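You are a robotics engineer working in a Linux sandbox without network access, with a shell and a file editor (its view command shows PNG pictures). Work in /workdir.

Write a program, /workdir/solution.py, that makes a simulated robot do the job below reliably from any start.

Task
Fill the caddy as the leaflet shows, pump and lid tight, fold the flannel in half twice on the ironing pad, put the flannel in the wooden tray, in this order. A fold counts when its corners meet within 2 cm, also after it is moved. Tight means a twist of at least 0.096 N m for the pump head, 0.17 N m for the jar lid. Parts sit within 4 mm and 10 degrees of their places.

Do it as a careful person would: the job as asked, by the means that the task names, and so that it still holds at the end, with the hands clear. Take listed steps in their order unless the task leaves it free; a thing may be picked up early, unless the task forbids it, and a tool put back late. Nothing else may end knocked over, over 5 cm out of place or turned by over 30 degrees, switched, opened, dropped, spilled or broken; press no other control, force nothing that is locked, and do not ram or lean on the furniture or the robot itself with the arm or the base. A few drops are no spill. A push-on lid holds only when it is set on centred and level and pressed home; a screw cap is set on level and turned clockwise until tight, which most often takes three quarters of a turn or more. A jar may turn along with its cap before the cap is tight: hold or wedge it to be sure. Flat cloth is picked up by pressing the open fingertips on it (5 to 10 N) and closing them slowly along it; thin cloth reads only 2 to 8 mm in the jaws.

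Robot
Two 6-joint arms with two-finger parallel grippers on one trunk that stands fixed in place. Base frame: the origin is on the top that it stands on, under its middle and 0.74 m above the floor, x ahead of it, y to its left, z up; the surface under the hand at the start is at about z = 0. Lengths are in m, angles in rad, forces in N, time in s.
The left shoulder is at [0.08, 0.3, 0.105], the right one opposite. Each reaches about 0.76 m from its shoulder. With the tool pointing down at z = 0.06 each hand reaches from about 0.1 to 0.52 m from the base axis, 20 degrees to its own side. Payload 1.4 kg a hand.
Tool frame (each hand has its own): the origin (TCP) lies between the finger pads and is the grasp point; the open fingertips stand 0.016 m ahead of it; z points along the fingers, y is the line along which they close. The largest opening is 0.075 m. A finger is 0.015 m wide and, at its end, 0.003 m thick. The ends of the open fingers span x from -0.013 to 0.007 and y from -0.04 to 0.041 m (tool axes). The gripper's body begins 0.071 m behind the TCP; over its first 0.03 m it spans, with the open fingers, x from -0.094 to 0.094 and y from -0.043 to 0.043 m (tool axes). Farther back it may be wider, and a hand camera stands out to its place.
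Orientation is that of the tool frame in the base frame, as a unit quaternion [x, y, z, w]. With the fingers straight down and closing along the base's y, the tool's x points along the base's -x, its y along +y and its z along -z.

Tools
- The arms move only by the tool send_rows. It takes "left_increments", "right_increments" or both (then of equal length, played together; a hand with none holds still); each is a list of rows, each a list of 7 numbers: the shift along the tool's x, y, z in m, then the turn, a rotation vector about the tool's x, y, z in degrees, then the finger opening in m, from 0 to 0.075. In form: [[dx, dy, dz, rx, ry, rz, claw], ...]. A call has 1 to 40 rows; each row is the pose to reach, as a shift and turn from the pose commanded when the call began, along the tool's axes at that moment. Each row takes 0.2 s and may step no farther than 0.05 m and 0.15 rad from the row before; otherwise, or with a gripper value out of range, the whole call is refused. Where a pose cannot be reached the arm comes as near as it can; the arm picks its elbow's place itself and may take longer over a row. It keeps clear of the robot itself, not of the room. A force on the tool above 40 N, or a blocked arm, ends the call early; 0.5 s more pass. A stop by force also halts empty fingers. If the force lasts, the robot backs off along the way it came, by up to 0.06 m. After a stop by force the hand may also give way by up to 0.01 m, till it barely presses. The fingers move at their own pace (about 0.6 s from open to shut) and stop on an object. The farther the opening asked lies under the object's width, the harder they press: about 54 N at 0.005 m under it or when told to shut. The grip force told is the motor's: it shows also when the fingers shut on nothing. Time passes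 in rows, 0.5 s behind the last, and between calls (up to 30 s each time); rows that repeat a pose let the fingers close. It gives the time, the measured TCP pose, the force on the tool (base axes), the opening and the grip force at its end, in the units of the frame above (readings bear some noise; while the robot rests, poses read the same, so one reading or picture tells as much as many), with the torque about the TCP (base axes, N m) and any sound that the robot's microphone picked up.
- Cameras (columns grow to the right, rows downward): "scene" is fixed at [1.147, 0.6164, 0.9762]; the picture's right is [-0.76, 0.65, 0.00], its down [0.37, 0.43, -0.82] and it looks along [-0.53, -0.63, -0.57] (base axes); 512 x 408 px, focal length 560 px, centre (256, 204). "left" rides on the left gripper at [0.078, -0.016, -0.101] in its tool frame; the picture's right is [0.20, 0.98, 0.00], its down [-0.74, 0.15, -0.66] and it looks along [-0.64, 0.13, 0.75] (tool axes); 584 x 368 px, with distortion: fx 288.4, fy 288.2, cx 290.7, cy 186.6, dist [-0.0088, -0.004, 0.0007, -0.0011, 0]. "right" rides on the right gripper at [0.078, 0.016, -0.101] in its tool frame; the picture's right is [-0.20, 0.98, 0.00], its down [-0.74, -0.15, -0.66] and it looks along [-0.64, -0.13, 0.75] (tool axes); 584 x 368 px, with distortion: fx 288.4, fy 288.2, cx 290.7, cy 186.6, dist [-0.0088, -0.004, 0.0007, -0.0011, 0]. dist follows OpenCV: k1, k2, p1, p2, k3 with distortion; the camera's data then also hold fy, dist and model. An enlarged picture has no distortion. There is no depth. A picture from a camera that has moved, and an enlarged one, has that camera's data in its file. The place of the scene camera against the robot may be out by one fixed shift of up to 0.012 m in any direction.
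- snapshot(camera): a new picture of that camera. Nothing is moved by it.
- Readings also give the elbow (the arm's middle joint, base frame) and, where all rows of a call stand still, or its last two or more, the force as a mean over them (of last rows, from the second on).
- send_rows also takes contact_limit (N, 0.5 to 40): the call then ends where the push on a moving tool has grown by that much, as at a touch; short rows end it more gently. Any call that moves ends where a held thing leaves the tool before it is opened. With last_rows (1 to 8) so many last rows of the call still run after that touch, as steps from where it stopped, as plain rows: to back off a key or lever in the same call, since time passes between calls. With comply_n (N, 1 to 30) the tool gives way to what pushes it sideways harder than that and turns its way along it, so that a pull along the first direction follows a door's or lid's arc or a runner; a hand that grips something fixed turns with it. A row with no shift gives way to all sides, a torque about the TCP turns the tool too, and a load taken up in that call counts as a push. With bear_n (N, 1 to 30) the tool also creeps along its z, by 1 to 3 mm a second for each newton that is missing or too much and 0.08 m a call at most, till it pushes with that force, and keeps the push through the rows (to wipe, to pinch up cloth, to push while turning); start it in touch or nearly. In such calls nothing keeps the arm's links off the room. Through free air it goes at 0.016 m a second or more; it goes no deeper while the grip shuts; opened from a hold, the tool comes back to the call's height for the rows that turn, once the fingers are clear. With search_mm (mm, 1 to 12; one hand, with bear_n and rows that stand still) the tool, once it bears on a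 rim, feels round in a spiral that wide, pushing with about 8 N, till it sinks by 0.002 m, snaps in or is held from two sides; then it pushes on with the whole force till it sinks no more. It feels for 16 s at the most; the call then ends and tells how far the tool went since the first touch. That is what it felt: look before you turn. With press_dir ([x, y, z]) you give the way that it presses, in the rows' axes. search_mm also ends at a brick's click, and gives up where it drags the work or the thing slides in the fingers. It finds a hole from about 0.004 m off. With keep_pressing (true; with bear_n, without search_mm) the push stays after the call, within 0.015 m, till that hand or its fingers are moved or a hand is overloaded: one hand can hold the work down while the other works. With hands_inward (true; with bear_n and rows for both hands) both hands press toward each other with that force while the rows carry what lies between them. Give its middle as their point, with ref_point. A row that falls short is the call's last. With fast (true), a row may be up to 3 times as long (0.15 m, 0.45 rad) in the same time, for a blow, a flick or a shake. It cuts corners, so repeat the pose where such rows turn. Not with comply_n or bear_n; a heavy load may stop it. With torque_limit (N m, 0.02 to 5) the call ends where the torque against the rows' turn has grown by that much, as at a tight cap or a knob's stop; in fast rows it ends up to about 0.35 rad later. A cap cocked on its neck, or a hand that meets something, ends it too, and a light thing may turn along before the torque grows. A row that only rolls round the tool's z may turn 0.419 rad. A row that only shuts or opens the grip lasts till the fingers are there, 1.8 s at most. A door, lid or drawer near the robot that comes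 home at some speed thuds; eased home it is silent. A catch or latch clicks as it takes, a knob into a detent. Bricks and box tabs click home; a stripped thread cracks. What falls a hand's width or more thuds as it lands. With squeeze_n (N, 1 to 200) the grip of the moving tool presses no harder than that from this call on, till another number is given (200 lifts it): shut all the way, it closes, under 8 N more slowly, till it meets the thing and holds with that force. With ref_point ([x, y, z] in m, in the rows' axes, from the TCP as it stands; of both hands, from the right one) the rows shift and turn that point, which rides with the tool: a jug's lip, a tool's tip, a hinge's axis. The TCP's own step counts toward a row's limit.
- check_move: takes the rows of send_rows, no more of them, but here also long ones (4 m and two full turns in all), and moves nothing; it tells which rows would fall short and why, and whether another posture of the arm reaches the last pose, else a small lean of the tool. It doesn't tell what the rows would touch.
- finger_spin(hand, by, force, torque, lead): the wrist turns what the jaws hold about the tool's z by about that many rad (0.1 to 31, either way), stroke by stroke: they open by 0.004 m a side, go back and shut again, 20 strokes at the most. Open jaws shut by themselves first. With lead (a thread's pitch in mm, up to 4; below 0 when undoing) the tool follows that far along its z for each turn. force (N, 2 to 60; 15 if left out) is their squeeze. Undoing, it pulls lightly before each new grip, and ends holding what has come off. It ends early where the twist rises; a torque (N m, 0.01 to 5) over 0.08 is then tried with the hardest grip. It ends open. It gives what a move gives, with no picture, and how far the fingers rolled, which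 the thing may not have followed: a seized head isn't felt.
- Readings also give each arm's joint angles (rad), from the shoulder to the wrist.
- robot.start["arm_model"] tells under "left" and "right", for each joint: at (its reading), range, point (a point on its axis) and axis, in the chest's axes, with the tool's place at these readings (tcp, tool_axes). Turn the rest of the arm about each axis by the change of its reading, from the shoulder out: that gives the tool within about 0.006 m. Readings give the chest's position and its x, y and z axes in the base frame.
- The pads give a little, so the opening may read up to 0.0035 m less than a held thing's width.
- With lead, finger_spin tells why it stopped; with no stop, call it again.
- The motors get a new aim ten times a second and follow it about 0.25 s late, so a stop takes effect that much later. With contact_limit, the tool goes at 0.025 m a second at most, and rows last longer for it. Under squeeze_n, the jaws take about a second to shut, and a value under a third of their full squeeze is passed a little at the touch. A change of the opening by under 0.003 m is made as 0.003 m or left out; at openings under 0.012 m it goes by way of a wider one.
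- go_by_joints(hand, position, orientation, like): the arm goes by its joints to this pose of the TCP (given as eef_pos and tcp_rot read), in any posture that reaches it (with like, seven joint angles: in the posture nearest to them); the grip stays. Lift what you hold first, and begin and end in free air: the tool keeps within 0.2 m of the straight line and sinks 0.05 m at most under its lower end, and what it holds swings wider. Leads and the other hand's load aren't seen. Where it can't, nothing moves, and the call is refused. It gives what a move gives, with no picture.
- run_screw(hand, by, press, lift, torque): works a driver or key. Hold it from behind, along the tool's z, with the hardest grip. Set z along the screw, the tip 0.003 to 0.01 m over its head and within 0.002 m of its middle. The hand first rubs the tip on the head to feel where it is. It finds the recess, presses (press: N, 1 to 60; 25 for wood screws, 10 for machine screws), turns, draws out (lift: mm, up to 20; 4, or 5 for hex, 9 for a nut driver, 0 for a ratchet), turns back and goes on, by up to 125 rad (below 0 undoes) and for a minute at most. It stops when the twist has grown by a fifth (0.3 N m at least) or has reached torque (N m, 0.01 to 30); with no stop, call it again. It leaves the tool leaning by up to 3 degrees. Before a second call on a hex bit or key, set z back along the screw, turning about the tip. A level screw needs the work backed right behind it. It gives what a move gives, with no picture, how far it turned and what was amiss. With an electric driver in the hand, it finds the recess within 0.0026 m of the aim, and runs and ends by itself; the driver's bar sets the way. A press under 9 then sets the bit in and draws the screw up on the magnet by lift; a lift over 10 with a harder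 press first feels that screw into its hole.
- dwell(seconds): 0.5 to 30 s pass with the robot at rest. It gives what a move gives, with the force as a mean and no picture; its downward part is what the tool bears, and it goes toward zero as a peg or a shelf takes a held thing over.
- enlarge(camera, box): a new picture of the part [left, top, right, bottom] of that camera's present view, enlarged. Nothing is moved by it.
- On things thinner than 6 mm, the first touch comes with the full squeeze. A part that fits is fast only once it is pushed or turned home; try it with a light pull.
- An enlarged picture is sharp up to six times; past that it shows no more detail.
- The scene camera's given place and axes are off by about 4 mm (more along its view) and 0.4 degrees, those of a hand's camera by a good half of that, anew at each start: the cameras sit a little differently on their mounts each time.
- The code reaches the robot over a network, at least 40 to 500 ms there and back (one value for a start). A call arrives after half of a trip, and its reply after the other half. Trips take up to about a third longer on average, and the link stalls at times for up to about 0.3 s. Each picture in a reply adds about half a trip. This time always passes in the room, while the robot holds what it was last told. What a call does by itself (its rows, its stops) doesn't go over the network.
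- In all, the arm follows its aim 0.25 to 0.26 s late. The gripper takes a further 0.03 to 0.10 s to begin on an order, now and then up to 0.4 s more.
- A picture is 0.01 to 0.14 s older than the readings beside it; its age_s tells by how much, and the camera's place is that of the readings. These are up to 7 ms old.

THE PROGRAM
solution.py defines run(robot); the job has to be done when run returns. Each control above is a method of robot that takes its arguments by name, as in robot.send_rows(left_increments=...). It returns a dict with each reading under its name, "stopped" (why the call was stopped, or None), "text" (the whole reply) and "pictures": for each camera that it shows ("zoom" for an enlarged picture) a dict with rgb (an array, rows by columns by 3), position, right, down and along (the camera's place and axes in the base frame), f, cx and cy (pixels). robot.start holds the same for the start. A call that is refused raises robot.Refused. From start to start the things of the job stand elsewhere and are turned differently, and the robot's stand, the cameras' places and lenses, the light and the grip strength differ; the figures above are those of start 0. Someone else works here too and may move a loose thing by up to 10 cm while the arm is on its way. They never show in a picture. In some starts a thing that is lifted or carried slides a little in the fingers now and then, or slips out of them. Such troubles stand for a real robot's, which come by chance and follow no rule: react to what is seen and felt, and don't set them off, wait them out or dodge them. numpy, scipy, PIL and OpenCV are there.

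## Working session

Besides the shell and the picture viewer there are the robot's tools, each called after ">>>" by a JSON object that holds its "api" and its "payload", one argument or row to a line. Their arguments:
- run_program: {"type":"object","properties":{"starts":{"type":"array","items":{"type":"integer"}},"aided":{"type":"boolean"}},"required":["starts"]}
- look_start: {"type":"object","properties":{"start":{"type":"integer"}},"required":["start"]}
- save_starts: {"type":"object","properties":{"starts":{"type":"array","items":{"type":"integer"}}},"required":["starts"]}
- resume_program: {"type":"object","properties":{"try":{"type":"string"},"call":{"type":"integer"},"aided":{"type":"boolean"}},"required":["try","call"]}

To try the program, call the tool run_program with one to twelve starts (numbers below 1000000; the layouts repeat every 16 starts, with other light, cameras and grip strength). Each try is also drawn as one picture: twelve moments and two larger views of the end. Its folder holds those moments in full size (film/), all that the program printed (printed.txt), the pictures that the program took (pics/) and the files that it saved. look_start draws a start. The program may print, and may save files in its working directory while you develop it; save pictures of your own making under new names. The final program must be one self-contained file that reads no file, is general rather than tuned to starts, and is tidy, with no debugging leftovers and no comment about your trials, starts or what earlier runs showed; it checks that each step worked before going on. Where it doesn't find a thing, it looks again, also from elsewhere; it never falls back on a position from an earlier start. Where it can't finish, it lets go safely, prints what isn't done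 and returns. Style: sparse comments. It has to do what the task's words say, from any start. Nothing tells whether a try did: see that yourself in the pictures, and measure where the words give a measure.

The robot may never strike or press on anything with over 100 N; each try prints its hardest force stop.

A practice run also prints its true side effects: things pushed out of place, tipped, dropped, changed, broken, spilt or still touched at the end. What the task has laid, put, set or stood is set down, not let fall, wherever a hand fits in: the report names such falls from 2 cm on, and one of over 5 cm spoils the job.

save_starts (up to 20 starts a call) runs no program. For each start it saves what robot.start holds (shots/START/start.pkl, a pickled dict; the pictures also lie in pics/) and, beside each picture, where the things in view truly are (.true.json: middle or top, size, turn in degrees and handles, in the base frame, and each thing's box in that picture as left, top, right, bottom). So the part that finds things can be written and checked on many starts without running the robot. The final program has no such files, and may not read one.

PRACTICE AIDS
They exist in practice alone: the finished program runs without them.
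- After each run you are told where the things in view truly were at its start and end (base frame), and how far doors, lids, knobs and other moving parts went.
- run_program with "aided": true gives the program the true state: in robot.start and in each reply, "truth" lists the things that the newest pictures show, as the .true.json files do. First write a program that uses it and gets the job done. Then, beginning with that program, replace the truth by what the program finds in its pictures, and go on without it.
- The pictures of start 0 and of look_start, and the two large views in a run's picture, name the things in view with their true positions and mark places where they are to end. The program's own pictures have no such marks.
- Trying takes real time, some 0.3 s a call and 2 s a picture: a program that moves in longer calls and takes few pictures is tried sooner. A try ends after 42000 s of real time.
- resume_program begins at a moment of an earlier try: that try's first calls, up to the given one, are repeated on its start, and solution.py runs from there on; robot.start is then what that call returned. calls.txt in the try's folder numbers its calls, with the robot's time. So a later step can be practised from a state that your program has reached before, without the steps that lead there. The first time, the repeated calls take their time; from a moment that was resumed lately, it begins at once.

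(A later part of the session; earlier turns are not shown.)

```bash
cd /workdir; cat src/p4_map.py; cat src/p3_view.py
```

```text
# ---------------------------------------------------------------- the map

ON_TABLE = spread((15, 15, 0.03), (0.02, 0.02, 6))
FAR = 0.03


def within(P, corners, margin):
    return ((P > corners.min(0) - margin) & (P < corners.max(0) + margin)).all(-1)


class Map:
    """Poses of things and cameras and the errors of the arms, with one covariance for all."""

    def __init__(self):
        self.value, self.slot, self.parent, self.arms = {}, {}, {}, {}
        self.cov = np.zeros((0, 0))
        self.things = []

    def set(self, name, value, cov, parent=None):
        if name not in self.slot:
            self.slot[name] = slice(len(self.cov), len(self.cov) + 6)
            self.cov = np.pad(self.cov, (0, 6))
        at = self.slot[name]
        self.cov[at, :] = self.cov[:, at] = 0
        self.cov[at, at] = cov
        self.value[name], self.parent[name] = value, parent
        if name in SHAPES and name not in self.things:
            self.things.append(name)

    def forget(self, name):
        self.things = [other for other in self.things if name not in (other, self.parent[other])]

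    def put(self, name, T, cov, parent=None):
        self.set(name, inv(self[parent]) @ T if parent else T, cov, parent)

    def loosen(self, name, cov):
        self.cov[self.slot[name], self.slot[name]] += cov

    def state(self):
        return dict(self.value), self.cov.copy()

    def restore(self, state):
        self.value, self.cov = dict(state[0]), state[1].copy()

    def locate(self, name):
        """The pose in the room, and how it moves with the unknowns."""
        if name is None:
            return np.eye(4), np.zeros((6, len(self.cov)))
        if name in self.arms:
            return self.arms[name].locate()
        T, J = self.locate(self.parent[name])
        T = T @ self.value[name]
        J[:, self.slot[name]] += adjoint(T)
        return T, J

    def __getitem__(self, name):
        return self.locate(name)[0]

    def doubt(self, name):
        """Covariance of a pose in its own axes."""
        T, J = self.locate(name)
        J = adjoint(inv(T)) @ J
        return J @ self.cov @ J.T

    def distance(self, P, allow, mover=None):
        """How far the points are from the table, the things and the rest of the robot, up to FAR, plus allowances."""
        flat = P.reshape(-1, 3)
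        post = np.hypot(flat[:, 0], flat[:, 1]) - np.interp(flat[:, 2], (0.03, 0.08), (0.055, 0.025))
        d = np.minimum(np.minimum(flat[:, 2], post), FAR)
        layers = {}
        for name in self.things:
            if allow.get(name, 0) < 1 and self.parent[name] not in self.arms:
                T, shape = self[name], SHAPES[name]
                corners = carry(T, shape.points)
                low, high = corners.min(0) - FAR - abs(shape.radii).max(), corners.max(0) + FAR + abs(shape.radii).max()
                layer = int(high[2] / 0.05) + 1
                if layer not in layers:
                    index = np.flatnonzero(flat[:, 2] < 0.05 * layer)
                    layers[layer] = index, flat[index, 0], flat[index, 1]
                index, x, y = layers[layer]
                near = index[(x > low[0]) & (x < high[0]) & (y > low[1]) & (y < high[1])]
                d[near] = np.minimum(d[near], shape.distance(carry(inv(T), flat[near]), name == 'tray') + allow.get(name, 0))
        for pieces in (arm.pieces() for arm in self.arms.values() if mover not in (None, arm)):
            index = np.flatnonzero(within(flat, np.vstack(pieces), 2 * FAR))
            for piece in pieces * bool(len(index)):
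                near = index[within(flat[index], piece, 2 * FAR)]
                d[near] = np.minimum(d[near], convex(piece)(flat[near]) - 12 * MM)
        return d.reshape(P.shape[:-1])

    def aim(self, view):
        """Gives the view its pose and tint; masks the arms, and the flannel once it has no known shape."""
        view.T, view.covered = self[view.camera], False
        for arm in self.arms.values():
            own = view.camera == arm.lens
            doubt = 2 * self.cov[self.slot[arm.lens]][2].max() ** 0.5 if own else 0.8 * np.trace(self.doubt(arm.name)[:3, :3]) ** 0.5
            view.covered = view.covered | view.cover(arm.pieces(own), 2 * MM + doubt)
        view.mask = view.covered | view.cloth & ('flannel' not in self.things)
        tints = [np.zeros((8, 3))]
        for name in self.things:
            uv = view.project(carry(self[name], SHAPES[name].patches))
            tints.append(view.look_up(view.image, uv[view.shows(uv)]) - SHAPES[name].colour)
        view.tint = np.median(np.vstack(tints), 0)

    def in_sight(self, view):
        """Per thing, the edge points that nothing hides."""
        poses = {name: self[name] for name in self.things}
        eye, seen = place_of(view.T), {}
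        for name, T in poses.items():
            P = carry(T, SHAPES[name].outline(place_of(inv(T) @ view.T)))
            index = np.flatnonzero(view.shows(view.project(P)))
            for other, To in poses.items():
                if len(index):
                    back = inv(To)
                    index = index[~SHAPES[other].hides(carry(back, P[index]), carry(back, eye[None])[0])]
            if len(index) >= 6:
                seen[name] = index
        return seen

    def models(self, view):
        for name, index in view.seen.items():
            yield (name, SHAPES[name], index) + self.locate(name)
        for arm in self.arms.values():
            if view.camera == arm.lens and not arm.gripping and arm.width > 0.045:
                J = arm.locate()[1]
                for T in arm.fingers(self[arm.name], arm.width):
                    yield 'fingers', FINGER_EDGES, slice(None), T, J

    def fit(self, views, delta=None):
        """Iterated Kalman update on the edges in the views; notes in each how well the things match."""
        prior, information = dict(self.value), inv(self.cov)
        delta = np.zeros(len(self.cov)) if delta is None else delta
        for step, width in enumerate((1, 1, 0.7, 0.5, 0.3, 0.15, 0, 0, None)):
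            for name, value in prior.items():
                change = delta[self.slot[name]]
                self.value[name] = value + change if value.ndim == 1 else value @ small(change)
            if width is None:
                break
            H, b = information.copy(), -information @ delta
            for view in views:
                if step in (0, 4):
                    self.aim(view)
                    view.seen = self.in_sight(view)
                view.T, lens = self.locate(view.camera)
                view.match = {}
                for name, shape, index, T, J in self.models(view):
                    P = carry(T, shape.outline(place_of(inv(T) @ view.T), index))
                    probes = np.stack([0 * P + X, 0 * P + Y, 0 * P + Z, shape.tangents[index] @ T[:3, :3].T])
                    uv = view.project(P)
                    slopes = (view.project(P + 1e-5 * probes) - uv) / 1e-5
                    normal = unit(slopes[3])[:, ::-1] * [-1, 1]
                    G = (slopes[:3] * normal).sum(-1).T
                    A, J = np.c_[G, np.cross(P, G)], J - lens
                    unsure = np.sqrt(((A @ (J @ self.cov @ J.T)) * A).sum(1).mean())
                    span = int(2.5 + width * min(2 + 2.5 * unsure, 7))
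                    offset, strength = view.find_edges(uv, normal, span)
                    noise = np.hypot(0.6, shape.rough * norm(G, axis=1))
                    weight = strength / (1 + (2.5 * offset / (noise * span)) ** 2) ** 1.5 / (2 * noise) ** 2
                    H += J.T @ ((A.T * weight) @ A) @ J
                    b += J.T @ (A.T @ (weight * offset))
                    view.match[name] = (abs(offset) < 1.5 * noise) * np.minimum(2 * strength, 1)
            delta = delta + np.linalg.solve(H, b)
        self.cov = inv(H)
        self.cov = (self.cov + self.cov.T) / 2
        for view in views:
            view.T = self[view.camera]

    def align(self, view):
        """A first guess for fit, when the camera's pose is too uncertain for it."""
        self.aim(view)
        T, J = self.locate(view.camera)
        J = adjoint(inv(T)) @ J
        cov = J @ self.cov @ J.T + spread(0.5, 0.1)
        sure = inv(cov)
        seen = {name: index[::max(2, len(index) // 60)] for name, index in self.in_sight(view).items()
                if self.parent[name] not in self.arms and name != 'leaflet'}
        if not seen:
            return None
        P = np.vstack([carry(inv(T) @ self[name], SHAPES[name].points[index]) for name, index in seen.items()])
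        flow = ((view.pixels(carry(small(1e-5 * np.eye(6)), P)) - view.pixels(P)) / 1e-5).reshape(6, -1)

        def rate(twists, blur):
            back, merit = inv(T @ small(twists)), -0.004 * (twists @ sure * twists).sum(1)
            for name, index in seen.items():
                at = back @ self[name]
                merit += len(index) / len(P) * (view.edge_evidence(SHAPES[name], at, blur, index)
                                                + 0.1 * blur * view.colour_evidence(SHAPES[name], at))
            return merit

        def step(twists, scale):
            stride = inv(4 * sure + flow @ flow.T / len(P) / (4 * scale) ** 2)
            return twists + RANDOM.multivariate_normal(np.zeros(6), stride, len(twists))

        guesses = RANDOM.multivariate_normal(np.zeros(6), 1.5 * cov, 2500)
        return self.cov @ J.T @ sure @ anneal(rate, guesses, step, (6, 5, 4, 3, 3, 2, 2, 1))[0]

    def overlap(self, name, T):
        """Whether the thing, at each of the poses, would be inside another one."""
        P, inside = carry(T, SHAPES[name].patches[::2]), np.zeros(len(T), bool)
        for other in self.things:
            To, shape = self[other], SHAPES[other]
            if name not in (other, self.parent[other]):
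                near = norm(place_of(T) - place_of(To), axis=1) < 1.5 * (shape.size + SHAPES[name].size)
                inside[near] |= (shape.distance(carry(inv(To), P[near]), False) < -MM).any(-1)
        return inside

    def search(self, name, views, guesses, scatter, index=None):
        """The pose near the guesses at which the views show the thing best, and its merit."""
        shape = SHAPES[name]
        index = slice(None, None, max(1, len(shape.points) // 100)) if index is None else index
        scatter = np.array(scatter) * ([1] * 5 + [shape.period > 0])

        for view in views:
            self.aim(view)
            view.mask = view.covered | view.cloth & (name != 'flannel')
            view.mask |= view.cover([carry(self[other], SHAPES[other].outline(place_of(inv(self[other]) @ view.T)))
                                     for other in self.things if SHAPES[other].size < 0.1
                                     and other not in (name, self.parent.get(name)) and self.parent[other] != name], -MM)

        def colour(T, cap):
            return sum(np.minimum(view.colour_evidence(shape, inv(view.T) @ T), cap) for view in views)

        def rate(T, blur):
            edges = sum(view.edge_evidence(shape, inv(view.T) @ T, blur, index) for view in views)
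            return edges + colour(T, 0.12 * blur + 0.1) - 2 * (T[:, 2, 3] < MM) * self.overlap(name, T)

        def step(T, scale):
            twists = RANDOM.normal(size=(len(T), 6)) * scatter * scale * RANDOM.uniform(0.2, 1, (len(T), 1))
            twists[::7, 5] += (shape.period > 0) * (scale > 0.3) * (name != 'flannel') * RANDOM.integers(4, size=len(T[::7])) * np.pi / 2
            return T @ small(twists)

        guesses = guesses[np.argsort(-colour(guesses, 1))[:3000]]
        return anneal(rate, guesses[np.argsort(self.overlap(name, guesses), kind='stable')[:900]], step)

    def search_table(self, name, views, about, reach, swing=np.pi):
        """The same for a thing that stands on the table, within reach of a pose."""
        shape = SHAPES[name]
        twists = RANDOM.uniform(-1, 1, (15000, 6)) * [reach, reach, 0, 0, 0, swing * (shape.period > 0)]
        step = 5 * MM + 0.1 * shape.size
        about = shift(place_of(about) * [1, 1, 0]) @ turn(Z, yaw_of(about))
        return self.search(name, views, about @ small(twists), (step, step, 0, 0, 0, step / shape.size))


# ---------------------------------------------------------------- pictures

def lens_pose(picture):
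    axes = np.c_[picture['right'], picture['down'], picture['along']]
    return frame(Rotation.from_matrix(axes), picture['position'])


class View:
    """One picture; its pose T is set by the map."""

    def __init__(self, picture, camera):
        self.camera, self.rgb, self.T = camera, picture['rgb'], lens_pose(picture)
        self.f = np.array([picture['f'], picture.get('fy', picture['f'])])
        self.centre = np.array([picture['cx'], picture['cy']]) - 0.5
        self.dist = np.array(picture.get('dist', np.zeros(5)), float)
        self.image = cv2.GaussianBlur(np.log(self.rgb.astype(np.float32) + 40), (0, 0), 0.7)
        self.size = np.array(self.rgb.shape[1::-1])
        self.mask = self.covered = np.zeros(self.rgb.shape[:2], bool)
        self.ridges, self.tint = {}, np.zeros(3)

    @cached_property
    def purple(self):
        return np.minimum(self.image[..., 0], self.image[..., 2]) - self.image[..., 1]

    @cached_property
    def cloth(self):
        """The pixels on and next to the flannel."""
        patch = cv2.morphologyEx((self.purple > 0.07).astype(np.uint8), cv2.MORPH_OPEN, np.ones((3, 3)))
        return cv2.dilate(patch, np.ones((7, 7))) > 0

    def pixels(self, P):
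        """Pixels of points in the camera's own frame."""
        x = P[..., :2] / np.maximum(P[..., 2:], 1e-3)
        if self.dist.any():
            k1, k2, p1, p2 = self.dist[:4]
            u, v = x[..., :1], x[..., 1:]
            r = np.minimum(u * u + v * v, 3)
            skew = np.concatenate([2 * p1 * u * v + p2 * (r + 2 * u * u), p1 * (r + 2 * v * v) + 2 * p2 * u * v], -1)
            x = x * (1 + k1 * r + k2 * r * r) + skew * (r < 3)
        return x * self.f + self.centre

    def project(self, P):
        return self.pixels(carry(inv(self.T), P))

    def shows(self, uv):
        return ((uv > 3) & (uv < self.size - 4)).all(-1) & ~self.look_up(self.mask, uv)

    def look_up(self, layer, uv):
        u, v = np.moveaxis(np.clip(np.round(uv), 0, self.size - 1).astype(int), -1, 0)
        return layer[v, u]

    def cover(self, pieces, margin):
        """The pixels that convex pieces, grown by a margin, take up."""
        covered = np.zeros(self.mask.shape, np.uint8)
        for corners in pieces:
            P = carry(inv(self.T), corners)
            if P[:, 2].min() > 0.02:
                hull = cv2.convexHull(np.round(self.pixels(P)).astype(np.int32))
                cv2.fillConvexPoly(covered, hull, 1)
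                cv2.polylines(covered, [hull], True, 1, max(1, int(3 + 2 * margin * self.f[0] / P[:, 2].max())))
        return covered > 0

    def find_edges(self, uv, normal, span):
        """Offset along each normal to the likeliest edge within span pixels, and its strength."""
        offsets = np.arange(-2 * span - 2, 2 * span + 3) / 2
        across = uv[:, None] + normal[:, None] * offsets[:, None]
        along = normal[:, None, ::-1] * [1.2, -1.2]
        profile = sum(cv2.remap(self.image, (across + k * along).astype(np.float32), None, cv2.INTER_LINEAR,
                                borderMode=cv2.BORDER_REPLICATE) for k in (-1, 0, 1)) / 3
        slope = norm(profile[:, 2:] - profile[:, :-2], axis=-1)
        left, middle, right, offsets = slope[:, :-2], slope[:, 1:-1], slope[:, 2:], offsets[2:-2]
        merit = (middle >= left) * (middle > right) * np.sqrt(middle) * np.exp(-(offsets / span) ** 2)
        best = np.arange(len(uv)), merit.argmax(1)
        a, b, c = left[best], middle[best], right[best]
        offset = offsets[best[1]] + np.clip(0.25 * (a - c) / np.minimum(a - 2 * b + c, -1e-6), -0.5, 0.5)
        return offset, (merit[best] > 0) * np.clip((b - 0.015) / 0.06, 0, 1)

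    def ridge(self, blur):
        """Per pixel and direction: how much there is an edge near it that runs that way."""
        if blur not in self.ridges:
            gx, gy = (cv2.Sobel(self.image, -1, *order) / 8 for order in ((1, 0), (0, 1)))
            slopes = np.stack([norm(gy * np.cos(a) - gx * np.sin(a), axis=2) for a in np.arange(8) * np.pi / 8], -1)
            sharp = np.clip(slopes - np.roll(slopes, 4, -1), 0, None).astype(np.float32)
            sharp = cv2.dilate(sharp / (sharp + 0.03), np.ones((2 * blur - 1,) * 2, np.uint8))
            self.ridges[blur] = cv2.GaussianBlur(sharp, (0, 0), 0.8 * blur)
        return self.ridges[blur]

    def likeness(self, colour, uv):
        gap = self.look_up(self.image, uv) - colour - self.tint
        light = gap.mean(-1, keepdims=True)
        return np.exp(-0.5 * ((light[..., 0] / 0.35) ** 2 + (norm(gap - light, axis=-1) / 0.13) ** 2))

    def average(self, values, uv, weights):
        shown = weights * self.shows(uv)
        return (values * shown).sum(-1) / (0.6 * shown.sum(-1) + 0.4 * weights.sum(-1) + 1e-9)

    def colour_evidence(self, shape, T):
        """Whether the shape's colour shows at each of the poses T (in the camera's frame), and not all round it."""
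        uv = self.pixels(carry(T, shape.patches))
        angles = np.arange(10) * np.pi / 5
        halo = self.pixels(carry(T, shape.middle[None]) + 1.1 * shape.size * np.c_[np.cos(angles), np.sin(angles), 0 * angles])
        inside = self.average(2 * self.likeness(shape.colour, uv) - 0.6, uv, np.ones(uv.shape[:-1]))
        return inside - 0.7 * (self.shows(halo) * self.likeness(shape.colour, halo)).mean(-1)

    def edge_evidence(self, shape, T, blur, index):
        eyes = place_of(inv(T))
        P, facing = shape.outline(eyes, index), shape.facing(eyes)[:, index]
        uv = self.pixels(carry(T, P))
        run = self.pixels(carry(T, P + shape.tangents[index] * MM)) - uv
        way = np.round(np.arctan2(run[..., 1], run[..., 0]) * 8 / np.pi).astype(int) % 8
        edge = np.take_along_axis(self.look_up(self.ridge(blur), uv), way[..., None], -1)[..., 0]
        return self.average(2 * edge - 0.6, uv, facing)


def anneal(rate, guesses, step, blurs=(4, 4, 3, 3, 2, 2, 1, 1, 1)):
    """Random search for the best guess, on ever sharper edges and in ever smaller steps."""
    for i, blur in enumerate(blurs):
        best = guesses[np.argsort(-rate(guesses, blur))[:int(8 + 90 * 0.55 ** i)]]
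        guesses = np.vstack([best, step(best[np.arange(300) % len(best)], 0.7 ** i)])
    merit = rate(guesses, blurs[-1])
    return guesses[merit.argmax()], merit.max()
```

```bash
cd /workdir; cat dev/xg.py dev/xe.py dev/devutil.py dev/shim.py src/p9_run.py dev/ed.py dev/res.sh dev/sim2.py
```

```text
def TT(): return {NAMES.get(n,'pump' if n=='pump head' else n):t for n,t in STATE['truth'].items()}
def dyaw(a,b): return TT()[a]['yaw']-TT()[b]['yaw']
def rel(a,b):
    A,B=TT()[a],TT()[b]
    return '%s y%.0f z%.0f | y%.0f t%.0f | dyaw %.0f'%(a,A['yaw'],A['foot_top_z'][1]*1000,B['yaw'],B['tilt'],(A['yaw']-B['yaw'])%360)
def caddy_at(): return I(STATE['truth']['bamboo caddy']['centre'][:2])+'%.0f'%STATE['truth']['bamboo caddy']['yaw']
_lower=Caddy.lower
def lower(self,part,target,aside):
    name=self.arm.held
    t=STATE['t'];ok=_lower(self,part,target,aside,0);T=inv(target())@self.world[name]
    log('@ LOW',name,'off%.1f'%norm(aside),'OK' if ok else 'FAIL',(T[:3,3]*1000).round(1),'tilt%.1f'%(tilt_of(T)/DEG),'%.0fs'%(STATE['t']-t),caddy_at());return ok
Caddy.lower=lower
def screw(self,name,angle,grip):
    base=PARTS[name].base;total=0;todo=None
    self.probe=lambda:(self.eyes.around(self.seat(name),.06),rel(name,base))[1]
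    def tw(a,force):
        nonlocal total
        d0=dyaw(name,base);self.twist(a,force);W,r,dq,txt=self.loaded;d=(d0-dyaw(name,base)+60)%360-60;total+=d
        log('@ TW',name,'N%d'%force,'%.0f/%.0f sum %.0f'%(d,a/DEG,total),'W',W[:3].round(1),W[3:].round(2),'read',r['right_wrist_force'],r['right_torque'][2],'dq',(dq/DEG).round(1),txt,caddy_at());return d
    for k in range(16):
        if todo is None:
            if tw(angle,STATE['light'])<0.35*angle/DEG and total>200: todo=[12,18,24,30,34,24,12]
        else:
            while todo and angle>25*DEG:
                tw(min(angle,35*DEG),todo.pop(0));angle-=35*DEG
        self.release(name,grip,base);T=inv(self.seat(name))@self.world[name]
        log('@   free',rel(name,base),'map',(T[:3,3]*1000).round(1),'yaw %.0f'%(yaw_of(self.world[name])/DEG+90));ckpt(self.eyes)
        if todo==[]: break
        for _ in range(3):
            angle,grip=self.sweep(name,PITCHES[1:8])
            if self.grasp(name,grip): break
        else: raise Trouble('no grasp')
        if todo is not None and angle<25*DEG: tw(angle,STATE['light']);angle=0
Caddy.screw=screw
def experiment(robot):
    world=Map();eyes=Eyes(robot,world);R,L=Arm(robot,'right',world),Arm(robot,'left',world);V=variant()
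    for n in CAPS: PARTS[n]=PARTS[n]._replace(squeeze=200)
    C=Caddy(world,eyes,R);C.survey();log('@ V',V)
    STATE['light']=(4,8)[V//2%2]
    for n in (('bottle','pump'),('jar','lid'))[V%2]: C.install(n)
    log('@ DONE')
SHOTS=[]
def I(x): return str((np.array(x)*1000).round().astype(int).tolist()).replace(' ','')
def variant():
    C=np.array([[324,-249],[297,-300],[319,-263],[293,-262],[310,-254],[309,-246],[305,-259],[294,-261],[331,-259],[312,-304],[322,-287],[331,-239],[309,-305],[327,-246],[329,-242],[299,-311]])
    return int(norm(C-np.array(STATE['truth']['flannel']['centre'][:2])*1000,axis=1).argmin())
def keep(rgb,tag):
    im=cv2.resize(rgb[:,:,::-1],(358,286),interpolation=cv2.INTER_AREA);cv2.putText(im,tag,(3,14),0,0.5,(0,0,255),1);SHOTS.append(im)
    cv2.imwrite('shots.jpg',sheet(SHOTS,4))
def tcorners(): return np.array(STATE['truth']['flannel']['own_corners']) if 'flannel' in STATE['truth'] else np.zeros((4,3))
def cshot(F,tag,view=None):
    view=view or F.eyes.around(F.world['pad'],.17,.1);keep(view.rgb,tag);c=tcorners();B=np.array(F.axes);log('#',tag,I(c))
    pickle.dump(dict(state=state_of(F.eyes),picture=view.picture,corners=c,tag=tag),open('shot%03d.pkl'%STATE['calls'],'wb'))
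    if tag=='first_fold': log('@ F1',I([B@(c[3]-c[0]),B@(c[2]-c[1])]))
    if tag in('second_fold','to_tray'): log('@',tag[:3].upper(),I([B@(c[i]-c.mean(0))*[1,-1] for i in(2,1,0,3)]),'**%.0f**'%(1000*norm(c[:,None,:2]-c[:,:2],axis=-1).max()))
_outline=Flannel.outline
def outline(self,*names):
    _z=self.eyes.zoom;got=[];self.eyes.zoom=lambda p:got.append(_z(p)) or got[0]
    try: return _outline(self,*names)
    finally:
        del self.eyes.zoom
        if len(names)==1: cshot(self,STATE.pop('stage','held'),got[0]);ckpt(self.eyes)
Flannel.outline=outline
def staged(n):
    f=getattr(Flannel,n)
    def g(self,*a):
        log('>',n,*[I(x) for x in a[1:]]);f(self,*a);STATE['stage']=n
    setattr(Flannel,n,g)
for n in('first_fold','second_fold','to_tray'): staged(n)
_pinch=Flannel.pinch
def pinch(self,arm,T,*a):
    _pinch(self,arm,T,*a);log('@ nip',arm.name[0],I(np.array(self.axes)@(arm.tip-tips(T))),'w%.1f'%(arm.width*1000))
Flannel.pinch=pinch
_corner=Outline.corner
def corner(self,guess,inward,*a):
    r=_corner(self,guess,inward,*a);log('corner',I(r),'from guess',I(np.array(inward)@(r-guess)));return r
Outline.corner=corner
_letgo=Flannel.let_go
def let_go(self,arms,*a):
    if STATE.get('more'): cshot(self,'laid')
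    _letgo(arms,*a)
Flannel.let_go=let_go
import pickle,time,glob
np.set_printoptions(precision=4,suppress=True,linewidth=200)
NAMES={'dispenser bottle':'bottle','hand cream jar':'jar','tealight holder':'holder','red tealight':'tealight','amber glass shade':'shade','soap dish':'dish','slatted soap rest':'rest','honey soap':'soap','jar lid':'lid','bamboo caddy':'caddy','pump block':'block','ironing pad':'pad','wooden tray':'tray','caddy leaflet':'leaflet'}
def truth_poses(things):
    P={}
    for t in things:
        n=NAMES.get(t['name'])
        if n:
            c=t.get('centre',t.get('top'));P[n]=shift([c[0],c[1],0])@turn(Z,np.radians(t['yaw']-(90 if n in('caddy','leaflet') else 0)))
        if n=='block': P['pump']=shift([c[0],c[1],0.054])@turn(Z,np.radians(t['yaw']-90))
    return P
def draw(w,view,sc=1.5,mask=True):
    im=cv2.resize(view.rgb[:,:,::-1],None,fx=sc,fy=sc,interpolation=cv2.INTER_CUBIC)
    im=(255*(im/255.)**0.8).astype(np.uint8)
    if mask:
        cs=cv2.findContours(view.mask.astype(np.uint8),cv2.RETR_LIST,cv2.CHAIN_APPROX_NONE)[0]
        cv2.drawContours(im,[((c+0.5)*sc).astype(np.int32) for c in cs],-1,(255,255,0),1)
    if not hasattr(view,'seen'): view.seen=w.in_sight(view)
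    for name,shape,index,T,J in w.models(view):
        uv=view.project(carry(T,shape.outline(place_of(inv(T)@view.T),index)))
        m=getattr(view,'match',{}).get(name);m=np.ones(len(uv)) if m is None or len(m)!=len(uv) else m
        for u,k in zip(uv,m): cv2.circle(im,tuple((((u+0.5)*sc-0.5)*8).round().astype(int)),7,(0,255,0) if k>0.5 else (255,0,255),-1,cv2.LINE_AA,3)
    return im
def sheet(ims,cols):
    h=max(i.shape[0] for i in ims);w=max(i.shape[1] for i in ims);rows=-(-len(ims)//cols)
    S=np.zeros((rows*h,cols*w,3),np.uint8)
    for k,i in enumerate(ims): S[k//cols*h:k//cols*h+i.shape[0],k%cols*w:k%cols*w+i.shape[1]]=i
    return S
class Fake:
    def __init__(s,start): s.start=start

def state_of(eyes):
    w=eyes.world
    return dict(world={k:v for k,v in vars(w).items() if k!='arms'},eyes={k:v for k,v in vars(eyes).items() if k not in('robot','world','whole')},
        arms={n:{k:({a:b for a,b in v.items() if a!='pictures'} if k=='reply' else v) for k,v in vars(a).items() if k not in('robot','world','body_skin')} for n,a in w.arms.items()})
def rebuild(d,robot=None,whole=None):
    w=Map();vars(w).update(d['world'])
    e=Eyes.__new__(Eyes);vars(e).update(d['eyes'],robot=robot,world=w,whole=whole and View(whole,'scene'))
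    for n,v in d['arms'].items():
        a=Arm.__new__(Arm);vars(a).update(v,robot=robot,world=w,body_skin=np.vstack([skin(p,14) for p in hand_pieces(1 if n=='right' else -1)]));w.arms[n]=a
    return w,e,w.arms['right'],w.arms['left']
def load_look(folder,k):
    d=pickle.load(open('%s/look%03d.pkl'%(folder,k),'rb'));w,e,R,L=rebuild(d['state'])
    vs=[]
    for c,p in d['views']:
        calls=[int(l.split()[0]) for l in open(folder+'/calls.txt') if l.split()[-1] in('enlarge','snapshot')]
        files=sorted([f for f in glob.glob(folder+'/pics/*.png') if '/000_' not in f],key=lambda f:int(f.split('/')[-1].split('_')[0]))
        fs=[files[calls.index(p['call'])-len(calls)]] if 'call' in p else [folder+'/pics/000_%s.png'%c.split()[0]]
        p['rgb']=cv2.imread(fs[0])[:,:,::-1];vs.append(View(p,c))
    return w,e,R,L,vs,d['truth']

# ======== dev shim
import os, sys, time, pickle, traceback
LOG=open('log.txt','w');STATE=dict(calls=0,truth={},t=0,pic=0)
def log(*a):
    print('[%d %.0f]'%(STATE['calls'],STATE['t']),*a,file=LOG,flush=True)
class Spy:
    def __init__(s,robot): s.r=robot;s.start=robot.start;s.Refused=robot.Refused;s.note(robot.start)
    def note(s,r):
        if r.get('truth'):
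            for t in r['truth']: STATE['truth'][t['name']]=t
        STATE['t']=r.get('time',STATE['t'])
    def __getattr__(s,n):
        f=getattr(s.r,n)
        def g(**k):
            r=f(**k);STATE['calls']+=1;s.note(r)
            for c,p in (r.get('pictures') or {}).items(): p['file']=os.path.abspath('pics/%03d_%s.png'%(STATE['calls'],c));p['call']=STATE['calls']
            if n not in('snapshot','enlarge'):
                hs=[h for h in('left','right') if h+'_increments' in k] or [k.get('hand','right')]
                rows=k.get(hs[0]+'_increments',[])
                extra=[l for l in r['text'].split('\n') if not l.startswith(('left_','right_','time','chest','right joints allow','left joints allow'))]
                log('  ',n,len(rows),{a:(np.round(b,2).tolist() if isinstance(b,list) else b) for a,b in k.items() if 'incr' not in a},
                    *['%s p%s F%s M%s w%.1f g%.0f'%(h[0],(np.array(r[h+'_eef_pos'])*1000).round(1),np.array(r[h+'_wrist_force']),np.array(r[h+'_torque']),r[h+'_gripper_width']*1000,r[h+'_gripper_force']) for h in hs],r['stopped'] or '',' | '.join(extra)[:400])
            return r
        return g
def errors(w):
    out=[]
    for t in STATE['truth'].values():
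        n=NAMES.get(t['name'],'pump' if t['name']=='pump head' else None)
        if n in w.things and n not in('leaflet','pad','tray'):
            h={'pump':0}.get(n,t['size'][2]/2);c=carry(w[n],h*Z[None])[0];e=(c-t['centre'])*1000
            if n=='pump': e[2]=(w[n][2,3]+0.040-t['foot_top_z'][1])*1000;e[:2]=0
            if norm(e)>2.5: out.append('%s%s'%(n,e.round(0).astype(int)))
    return ' '.join(out)
_vinit=View.__init__
def vinit(s,p,c): _vinit(s,p,c);s.picture=p
View.__init__=vinit
def ckpt(eyes,tag=''):
    pickle.dump(dict(state_of(eyes),whole=eyes.whole.picture,S=STATE),open('ckpt%d.pkl'%STATE['calls'],'wb'));log('CKPT',STATE['calls'],tag)
def resume(robot,path):
    d=pickle.load(open(path,'rb'));STATE.update(d['S'])
    return rebuild(d,robot,d['whole'])
def tr(*names):
    return ' '.join('%s%s y%.0f t%.0f'%(n.split()[-1],(np.array(t['centre'])*1000).round().astype(int),t['yaw'],t['tilt']) for n,t in STATE['truth'].items() if any(k in n for k in names))
_look=Eyes.look
def look(self,views):
    pickle.dump(dict(state=state_of(self),truth=STATE['truth'],views=[(v.camera,{k:x for k,x in v.picture.items() if k!='rgb'}) for v in views]),open('look%03d.pkl'%(STATE['pic']+1),'wb'))
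    t0=time.process_time();m=_look(self,views);w=self.world
    held=[a.held for a in w.arms.values() if a.held]
    STATE['pic']+=1
    log('look#%d'%STATE['pic'],'cpu %.1f'%(time.process_time()-t0),'MOVED %s'%list(m) if m else '',' || '.join(' '.join('%s%.0f'%(n[:3],10*a.mean()) for n,a in v.match.items()) for v in views),'ERR',errors(w))
    cv2.imwrite('look%03d.jpg'%STATE['pic'],sheet([draw(w,v,1.3) for v in views[:2]],2),[cv2.IMWRITE_JPEG_QUALITY,85])
    return m
Eyes.look=look
def traced(cls,*names):
    for n in names:
        def mk(n,f):
            def g(self,*a,**k):
                t0=time.process_time();log('>',n,*[x for x in a if isinstance(x,(str,float,int))]);r=f(self,*a,**k)
                show=lambda x:('Grip(m%.1f pitch%.0f yaw%.0f side%d way%s)'%(x.merit*1000,x.pitch/DEG,np.degrees(np.arctan2(-x.tool[0,1],x.tool[1,1])),x.side,x.way.round(1)) if isinstance(x,Grip) else ' '.join(map(show,x)) if isinstance(x,tuple) else str(place_of(x)) if isinstance(x,np.ndarray) and x.shape==(4,4) else str(x))
                log('<',n,show(r),'cpu %.1f'%(time.process_time()-t0))
                if n in('survey','install','bring'): ckpt(self.eyes,n)
                return r
            return g
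        if hasattr(cls,n): setattr(cls,n,mk(n,getattr(cls,n)))
traced(Caddy,'survey','plan','grasp','sweep','bring','release','install')

_run=run
def run(robot):
    try: globals().get('experiment',_run)(Spy(robot))
    except Exception:
        log(traceback.format_exc());print(traceback.format_exc()[-600:])
def run(robot):
    world = Map()
    eyes = Eyes(robot, world)
    right, left = Arm(robot, 'right', world), Arm(robot, 'left', world)
    caddy = Caddy(world, eyes, right)
    caddy.survey()
    for name in PARTS:
        if name not in ('pump', 'lid'):
            caddy.install(name)
    Flannel(world, eyes, right, left).finish()
def sub(f,a,b):
    f='/workdir/src/'+f if not f.startswith('/') and not f.startswith('dev') else f
    s=open(f).read();assert s.count(a)==1,(f,a,s.count(a));open(f,'w').write(s.replace(a,b))
def between(f,a,b,new):
    f='/workdir/src/'+f if not f.startswith('dev') else f
    s=open(f).read();assert s.count(a)==1,(a,s.count(a));i=s.index(a);j=s.index(b,i+1) if b else len(s);open(f,'w').write(s[:i]+new+s[j:])
#!/bin/bash
cd /workdir; date; for d in $(ls -d runs/$1_* | sort -t t -k3 -n); do echo "${d##*start} $(grep -E "@ ($2)|Trace|Error|Trouble" $d/log.txt | sed 's/^[^@]*@//' | tr '\n' ' ')"; done
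"kinematic dry run of the caddy"
exec(open('/workdir/dev/sim.py').read().split("class NoOutline")[0])
class Dry2:
    def __init__(s,w): s.w=w;s.n=0;s.low=(1,1)
    def send_rows(s,**k):
        r=dict(stopped=None,text='',right_torque=[0,0,0],right_wrist_force=[0,0,0]);a=s.w.arms['right']
        rows=np.array(k['right_increments'],float);json.dumps(k);P=small(rows[:,:6]*([1]*3+[DEG]*3));D=between(np.vstack([np.eye(4)[None],P[:-1]]),P)
        assert len(rows)<=40 and norm(D[:,:3],axis=1).max()<.05 and norm(D[:,3:],axis=1).max()<.15,(len(rows),norm(D[:,:3],axis=1).max(),norm(D[:,3:],axis=1).max())
        Ts=s.cmd@P;T=s.cmd=Ts[-1];wd=rows[-1,6] or s.wd;s.n+=len(rows)*.2+.7
        tt=a.tool(a.solve(Ts));room=a.joints(tt)[1].min();gap=a.clearance(tt,wd,{s.where:1,PARTS[s.where].base:.004}).min()
        s.low=np.minimum(s.low,(room,gap))
        r.update({'right_gripper_width':wd,'right_tcp_rot':Rotation.from_matrix(T[:3,:3]).as_quat(),'right_eef_pos':T[:3,3]})
        return r
def screw(self,name,angle,grip):
    out=[]
    for k in range(5):
        out.append('%.0f(p%.0f)'%((self.twist(angle,30),angle)[1]/DEG,grip.pitch/DEG));self.release(name,grip,PARTS[name].base)
        if k<4: angle,grip=self.sweep(name,PITCHES[1:6]);assert self.grasp(name,grip)
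    print(out,end='')
if not hasattr(Caddy,'screw'): Caddy.screw=screw
_grasp=Caddy.grasp
def grasp(self,name,grip): rb.wd=PARTS[name].widths[grip.side]*MM-MM;return _grasp(self,name,grip)
Caddy.grasp=grasp
for st in eval(sys.argv[1]+','):
    w,E,R,L=truemap(st);rb=Dry2(w);rb.cmd=R.command;R.robot=rb;t0=time.time();C=Caddy(w,E,R);C.look=lambda *a:[]
    print(st,end=' ')
    for n,p in PARTS.items():
        if n not in w.things: print(n,'missing',end=' ');w.set(n,seat_of(n),ON_TABLE,p.base);continue
        rb.where=n;rb.low=(1,1)
        try: C.install(n);print(' %s %.2f/%.0f'%(n,rb.low[0],rb.low[1]*1000),end='')
        except Trouble as e: print(' TROUBLE',e,end='');break
    print('  sim %.0f s, cpu %.0f'%(rb.n,time.time()-t0),flush=True)
```

```bash
cd /workdir; cat src/p2_shapes.py
```

```text
# ---------------------------------------------------------------- shapes (mm)
# An edge point is a place, a tangent and the radius by which the edge is rounded.

def line(a, b, radius=0, step=2.5):
    a, b = np.array(a, float), np.array(b, float)
    n = int(np.clip(norm(b - a) / step, 3, 50))
    t = (np.arange(n)[:, None] + 0.5) / n
    return np.c_[a + (b - a) * t, np.tile(unit(b - a), (n, 1)), np.full(n, radius)]


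def loop(corners, radius=0):
    return np.vstack([line(corners[i - 1], corners[i], radius) for i in range(len(corners))])


def rect(x, y0, y1, z, radius=0):
    return loop([(-x, y0, z), (x, y0, z), (x, y1, z), (-x, y1, z)], radius)


def square(half, z, cut, radius=0):
    sides = [line((half, cut - half, z), (half, half - cut, z), radius, 6)]
    for _ in range(3):
        sides.append(sides[-1][:, [1, 0, 2, 4, 3, 5, 6]] * [-1, 1, 1, -1, 1, 1, 1])
    return np.vstack(sides)


def ring(r, z, y=0, radius=0):
    a = np.linspace(0, 2 * np.pi, max(16, int(r * 2.5)), endpoint=False)
    c, s, one = np.cos(a), np.sin(a), np.ones_like(a)
    return np.c_[r * c, y + r * s, z * one, -s, c, 0 * one, radius * one]


def wall(r, z0, z1):
    return line((0, 0, z0), (0, 0, z1), r)


def posts(x, y, z0, z1, radius=0):
    return np.vstack([line((a, b, z0), (a, b, z1), radius) for a in (-x, x) for b in (-y, y)])


def cylinder(r, z0, z1, y=0, radius=0):
    def distance(P):
        a = np.hypot(P[..., 0], P[..., 1] - y) - r + radius
        b = abs(P[..., 2] - (z0 + z1) / 2) - (z1 - z0) / 2 + radius
        return np.hypot(np.maximum(a, 0), np.maximum(b, 0)) + np.minimum(np.maximum(a, b), 0) - radius
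    return distance


def box(x, y0, y1, z0, z1, radius=0, ahead=0):
    middle = np.array([ahead, (y0 + y1) / 2, (z0 + z1) / 2])
    half = np.array([x, (y1 - y0) / 2, (z1 - z0) / 2]) - radius

    def distance(P):
        q = abs(P - middle) - half
        return norm(np.maximum(q, 0), axis=-1) + np.minimum(q.max(-1), 0) - radius
    return distance


def convex(corners):
    faces = ConvexHull(corners).equations
    return lambda P: (P @ faces[:, :3].T + faces[:, 3]).max(-1)


# The flannel's corners, counter-clockwise from far right, and how far out its wavy sides lie between them.
CORNERS = np.array([(148.5, -143.5, 0), (144, 138, 0), (-140, 138.5, 0), (-135.5, -143.5, 0)])
STATIONS = np.arange(-120, 121, 30)
HEMS = 139.4 + np.array([(5.7, 0.2, -2.3, -1.5, -0.6, -1.5, -2.1, 0.3, 2.9), (-2, -2.9, -1, 2, 3.9, 3.7, 1.6, -0.9, -1.6),
                         (-0.1, -1.6, -0.2, 3.6, 6.3, 4.7, 0.7, -1.9, -3.1), (2.4, -1.1, -2.6, -1.5, 0.3, 1.2, 0.6, 0.1, 1.6)])


def selvedge(z):
    sides = [[CORNERS[k], *carry(turn(Z, k * np.pi / 2), np.c_[hem, STATIONS, 0 * hem])] for k, hem in enumerate(HEMS)]
    return loop(np.vstack(sides) + z * Z)[::2]


def flat_cloth(P):
    x, y, z = np.moveaxis(P, -1, 0)
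    sides = [out - np.interp(along, STATIONS, hem) for out, along, hem in zip((x, y, -x, -y), (y, -x, -y, x), HEMS)]
    return np.max(sides + [abs(z - 25.3) - 2], 0)


class Shape:
    """A thing's solid, its edges, its colour and the turn after which it looks the same."""

    def __init__(self, edges, solids=(), holes=(), colour=(0, 0, 0), patches=None, period=0, rough=0.2):
        self.solids, self.holes, self.period, self.rough = solids, holes, period * DEG, rough * MM
        edges = np.vstack(edges)
        edges = np.vstack([edges, edges[edges[:, 6] > 0] * [1, 1, 1, 1, 1, 1, -1]])
        self.points, self.tangents, self.radii = edges[:, :3] * MM, edges[:, 3:6], edges[:, 6] * MM
        self.middle = (self.points.min(0) + self.points.max(0)) / 2
        self.size = (norm(self.points - self.middle, axis=1) + abs(self.radii)).max() + 2 * MM
        self.colour = np.log(np.array(colour) + 40.0)
        patches = self.middle + 0.6 * (self.points - self.middle) if patches is None else patches[:, :3] * MM
        self.patches = patches[np.linspace(0, len(patches) - 1, 18).astype(int)]
        self.facings = {}

    @cached_property
    def skin(self):
        eyes = 9 * np.vstack([turn(Z, np.arange(6) * np.pi / 6)[:, 0, :3] + 0.01 * Z, Z + 0.01 * X])
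        P = self.outline(eyes).reshape(-1, 3) / MM
        P = P[np.unique(np.round(P / 4), axis=0, return_index=True)[1]]
        P = skin(P[ConvexHull(P, qhull_options='QJ').vertices], 10)
        return P[np.unique(np.round(P / (6 * MM)), axis=0, return_index=True)[1]]

    def distance(self, P, hollow=True):
        d = np.min([solid(P / MM) for solid in self.solids], 0)
        for hole in self.holes if hollow else ():
            d = np.maximum(d, -hole(P / MM))
        return d * MM

    def outline(self, eye, index=slice(None)):
        """The edge points as seen from eye: rounded edges show where the sight line grazes them."""
        P, T, r = self.points[index], self.tangents[index], self.radii[index, None]
        sight = eye[..., None, :] - P
        sight = sight - T * (sight * T).sum(-1, keepdims=True)
        k = np.minimum(abs(r) / np.maximum(norm(sight, axis=-1, keepdims=True), 1e-6), 1)
        sight = unit(sight)
        return P + r * np.sqrt(1 - k * k) * np.cross(T, sight) + abs(r) * k * sight

    def hides(self, P, eye):
        hidden = np.zeros(len(P), bool)
        if not self.solids:
            return hidden
        sight = unit(eye - P)
        along = ((self.middle - P) * sight).sum(1)
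        chord = self.size ** 2 - ((self.middle - P) ** 2).sum(1) + along ** 2
        live = np.flatnonzero((chord > 0) & (along > -self.size))
        t = np.maximum(along[live] - np.sqrt(chord[live]), 0.5 * MM)
        end = along[live] + np.sqrt(chord[live])
        while len(live):
            d = self.distance(P[live] + sight[live] * t[:, None]) + 0.3 * MM
            hidden[live[d < 0]] = True
            t = t + np.maximum(d, 0.8 * MM)
            on = (d >= 0) & (t < end)
            live, t, end = live[on], t[on], end[on]
        return hidden

    def facing(self, eyes):
        """For each eye, roughly which edge points the thing itself doesn't hide."""
        sight = unit(eyes - self.middle)
        bins = np.round(np.c_[np.arctan2(sight[:, 1], sight[:, 0]), np.arcsin(sight[:, 2])] / 0.3).astype(int)
        keys, which = np.unique(bins @ [1, 100], return_index=True, return_inverse=True)[1:]
        for a, e in bins[keys].tolist():
            if (a, e) not in self.facings:
                eye = self.middle + (turn(Z, 0.3 * a) @ turn(Y, -0.3 * e))[:3, 0]
                self.facings[a, e] = ~self.hides(self.outline(eye), eye)
        return np.array([self.facings[a, e] for a, e in bins[keys].tolist()])[which]


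WELLS = (-102, -36, 30)
SLATS = np.linspace(-34.5, 26.5, 6)
BOARD = [(94, -210, 2), (94, 210, 2), (-64, 210, 265), (-64, -210, 265)]
SHAPES = {
    'caddy': Shape(
        [rect(48, -138, 66, 18), rect(48, -138, 138, 0.3), line((-48, 66, 13), (-48, 138, 13)),
         line((48, 66, 13), (48, 138, 13)), line((-48, 138, 13), (48, 138, 13)), rect(40.5, 73, 130.5, 13),
         rect(40.5, 73, 130.5, 6)] + [ring(26.1, z, y) for y in WELLS for z in (18, 6)],
        [box(48, -138, 66, 0, 18), box(48, 0, 138, 0, 13)],
        [cylinder(26.1, 6, 30, y) for y in WELLS] + [box(40.5, 73, 130.5, 6, 30)],
        (207, 171, 106), rect(37, -130, 125, 14), 360),
    'bottle': Shape(
        [wall(25, 3, 69), ring(23, 2, radius=2), ring(9, 69, radius=16), wall(11.5, 86, 97),
         ring(11.5, 86), ring(11.5, 98), ring(8, 98)],
        [cylinder(25, 0, 50, radius=2), cylinder(25, 20, 85, radius=16), cylinder(11.5, 60, 98)],
        [cylinder(8, 10, 110)], (66, 110, 84)),
    'jar': Shape(
        [wall(25, 3, 31), ring(23, 2, radius=2), ring(25, 32), wall(23.3, 33, 41), ring(23.3, 42), ring(20.5, 42)],
        [cylinder(25, 0, 32, radius=1), cylinder(23.3, 10, 42)], [cylinder(20.5, 40, 50)], (230, 225, 210)),
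    'lid': Shape(
        [wall(26, 1, 13), ring(26, 0), ring(24.5, 12.5, radius=1.5), ring(25.2, 14)],
        [cylinder(26, 0, 14, radius=1)], [cylinder(23.6, -5, 11)], (58, 56, 55)),
    'holder': Shape(
        [wall(25, 3, 26), ring(23, 2, radius=2), ring(25, 27), ring(22.3, 33), ring(20, 33), ring(20, 26)],
        [cylinder(25, 0, 27, radius=1), cylinder(22.3, 10, 33)], [cylinder(20, 26, 50)], (178, 104, 74)),
    'tealight': Shape(
        [wall(19, 1, 15), ring(19, 0), ring(18.5, 15.2)], [cylinder(19, 0, 15.2)], [], (205, 79, 70), ring(11, 15)),
    'shade': Shape(
        [wall(25.5, 1, 54), ring(25.5, 0), ring(25.5, 55), ring(23.3, 55)],
        [cylinder(25.5, 0, 55)], [cylinder(23.3, -5, 60)], (145, 117, 78), np.vstack([ring(23, 12), ring(23, 40)])),
    'dish': Shape(
        [rect(27.5, -39.5, 39.5, 16), rect(27.5, -39.5, 39.5, 0), posts(27.5, 39.5, 1, 15),
         rect(23.5, -35.5, 35.5, 16), rect(23.5, -35.5, 35.5, 10.5)],
        [box(27.5, -39.5, 39.5, 0, 16)], [box(23.5, -35.5, 35.5, 10.5, 30)], (100, 98, 96), period=180),
    'rest': Shape(
        [rect(22.5, y, y + 8, 16) for y in SLATS] + [posts(22.5, 34.5, 1, 15)]
        + [line((x, -34.5, 0), (x, 34.5, 0)) for x in (-22.5, 22.5)],
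        [box(22.5, -34.5, 34.5, 0, 11)] + [box(22.5, y, y + 8, 5, 16) for y in SLATS], [], (105, 68, 48), period=180),
    'soap': Shape(
        [rect(15, -26.5, 26.5, 6, 6), rect(15, -26.5, 26.5, 15, 6), posts(15, 26.5, 6, 15, 6)],
        [box(21, -32.5, 32.5, 0, 21, 6)], [], (248, 235, 160), period=180),
    'block': Shape(
        [rect(26, -26, 26, 54), rect(26, -26, 26, 0), posts(26, 26, 1, 53)],
        [box(26, -26, 26, 0, 54)], [cylinder(4.5, 5, 60)], (140, 103, 61), rect(17, -17, 17, 25), 90),
    'pump': Shape(
        [wall(15.3, 1, 15), ring(15.3, 0), ring(14.6, 17), wall(3.8, 18, 30), wall(9, 30, 39), ring(9, 40),
         ring(9, 30), wall(2.5, -47, -1), line((10, 0, 35.5), (28, 0, 35.5), 3.2, 1)],
        [cylinder(15.3, 0, 17), cylinder(3.8, 0, 35), cylinder(2.5, -47, 0), cylinder(9, 30, 40),
         box(14.3, -3.2, 3.2, 32.3, 38.7, 2.9, 14.3)], [cylinder(12, -1, 12)], (115, 108, 102), wall(1, 3, 38), 360),
    'pad': Shape(
        [square(164, 0, 10), square(164.5, 6, 10), square(163.3, 20, 10)],
        [box(164.4, -164.4, 164.4, 0, 6), box(163.3, -163.3, 163.3, 0, 20), box(160, -160, 160, 0, 22)], [],
        (211, 201, 185), square(154, 22, 0), 90, 0.8),
    'flannel': Shape([selvedge(23.5), selvedge(27.3)], [flat_cloth], [], (163, 120, 178), square(125, 27, 0), 360, 0.8),
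    'tray': Shape(
        [square(106.5, 0.3, 14), square(107.3, 26, 14), square(102, 26, 14)],
        [box(107, -107, 107, 0, 26)], [box(102, -102, 102, 5, 50)], (151, 102, 58), square(80, 8, 0), 90, 0.8),
    'leaflet': Shape(
        [loop(BOARD)], [convex(BOARD + [(-96, -210, 0), (-96, 210, 0)])], [], (223, 215, 204),
        loop([(90, -202, 9), (90, 202, 9), (-60, 202, 258), (-60, -202, 258)]), 360, 3),
}

# The hand, in its tool frame; a finger is given from its inner face outward.
FINGER_EDGES = Shape([line((4.4, 0.3, 16.2), (5.15, 2.7, 16), step=0.6),
                      line((5.15, 2.7, 16), (5.35, 7.5, -11.5)), line((5.35, 7.5, -11.5), (5.5, 23.6, -50.2)),
                      line((-6.2, 0.1, 15.2), (-24.75, 0.45, -5.5)), line((-24.75, 0.45, -5.5), (-50, 2.4, -33.3))])
FINGER = [
    [(5, 0, 16), (5, 3, 16), (-7, 0, 16), (-7, 3, 16), (6, 0, -11), (6, 7.5, -11), (-30, 0, -11), (-30, 7, -11)],
    [(6, 0, -11), (6, 7.5, -11), (-30, 0, -11), (-30, 7, -11), (6, 0, -50), (6, 24, -50), (-68, 2, -51),
     (-68, 22, -51)],
    [(x, y, z) for x, inner in ((7, 0), (-70, 2), (-94, 8)) for y in (inner, 25) for z in (-53, -80)]]
PALM = [(x, y, z) for x in (7, -94) for y in (-43, 43) for z in (-70, -101)]


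def drum(a, b, r):
    a, b = np.array(a, float), np.array(b, float)
    u = unit(np.cross(b - a, X if abs(unit(b - a)[0]) < 0.9 else Y))
    angles = np.arange(8)[:, None] * np.pi / 4
    rim = 1.04 * r * (np.cos(angles) * u + np.sin(angles) * np.cross(unit(b - a), u))
    return np.vstack([a + rim, b + rim])


def hand_pieces(side):
    lens = [(x, 16 * side + y, z) for x, z in ((68, -111), (86, -92), (104, -111), (86, -131)) for y in (-15, 15)]
    return [PALM, lens, drum((-44, 0, -90), (-44, 0, -200), 32), drum((-20, 8 * side, -120), (80, 16 * side, -120), 13)]


# The links, each with the joint whose frame it rides on.
LINKS = [(0, drum((0, 0, -105), (0, 0, 40), 50)), (1, drum((0, 0, 0), (0, 0, 290), 42)),
         (2, drum((30, 0, -10), (-80, 0, 20), 45)), (2, drum((-58, 0, 15), (3, 0, 285), 40)),
         (3, drum((0, 0, 0), (-70, 0, 74), 35)), (3, drum((-100, 0, 74), (0, 0, 74), 33))]


def skin(corners, step):
    """Points spread over the surface of a convex piece."""
    corners = np.array(corners, float)
    points = []
    for face in corners[ConvexHull(corners).simplices]:
        n = int(np.ceil(2 * norm(face - np.roll(face, 1, 0), axis=1).max() / step))
        points += [np.array([i, j, n - i - j]) @ face / n for i in range(n + 1) for j in range(n + 1 - i)]
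    points = np.array(points)
    first = np.unique(np.round(points / step), axis=0, return_index=True)[1]
    return np.vstack([corners, points[first]]) * MM
```

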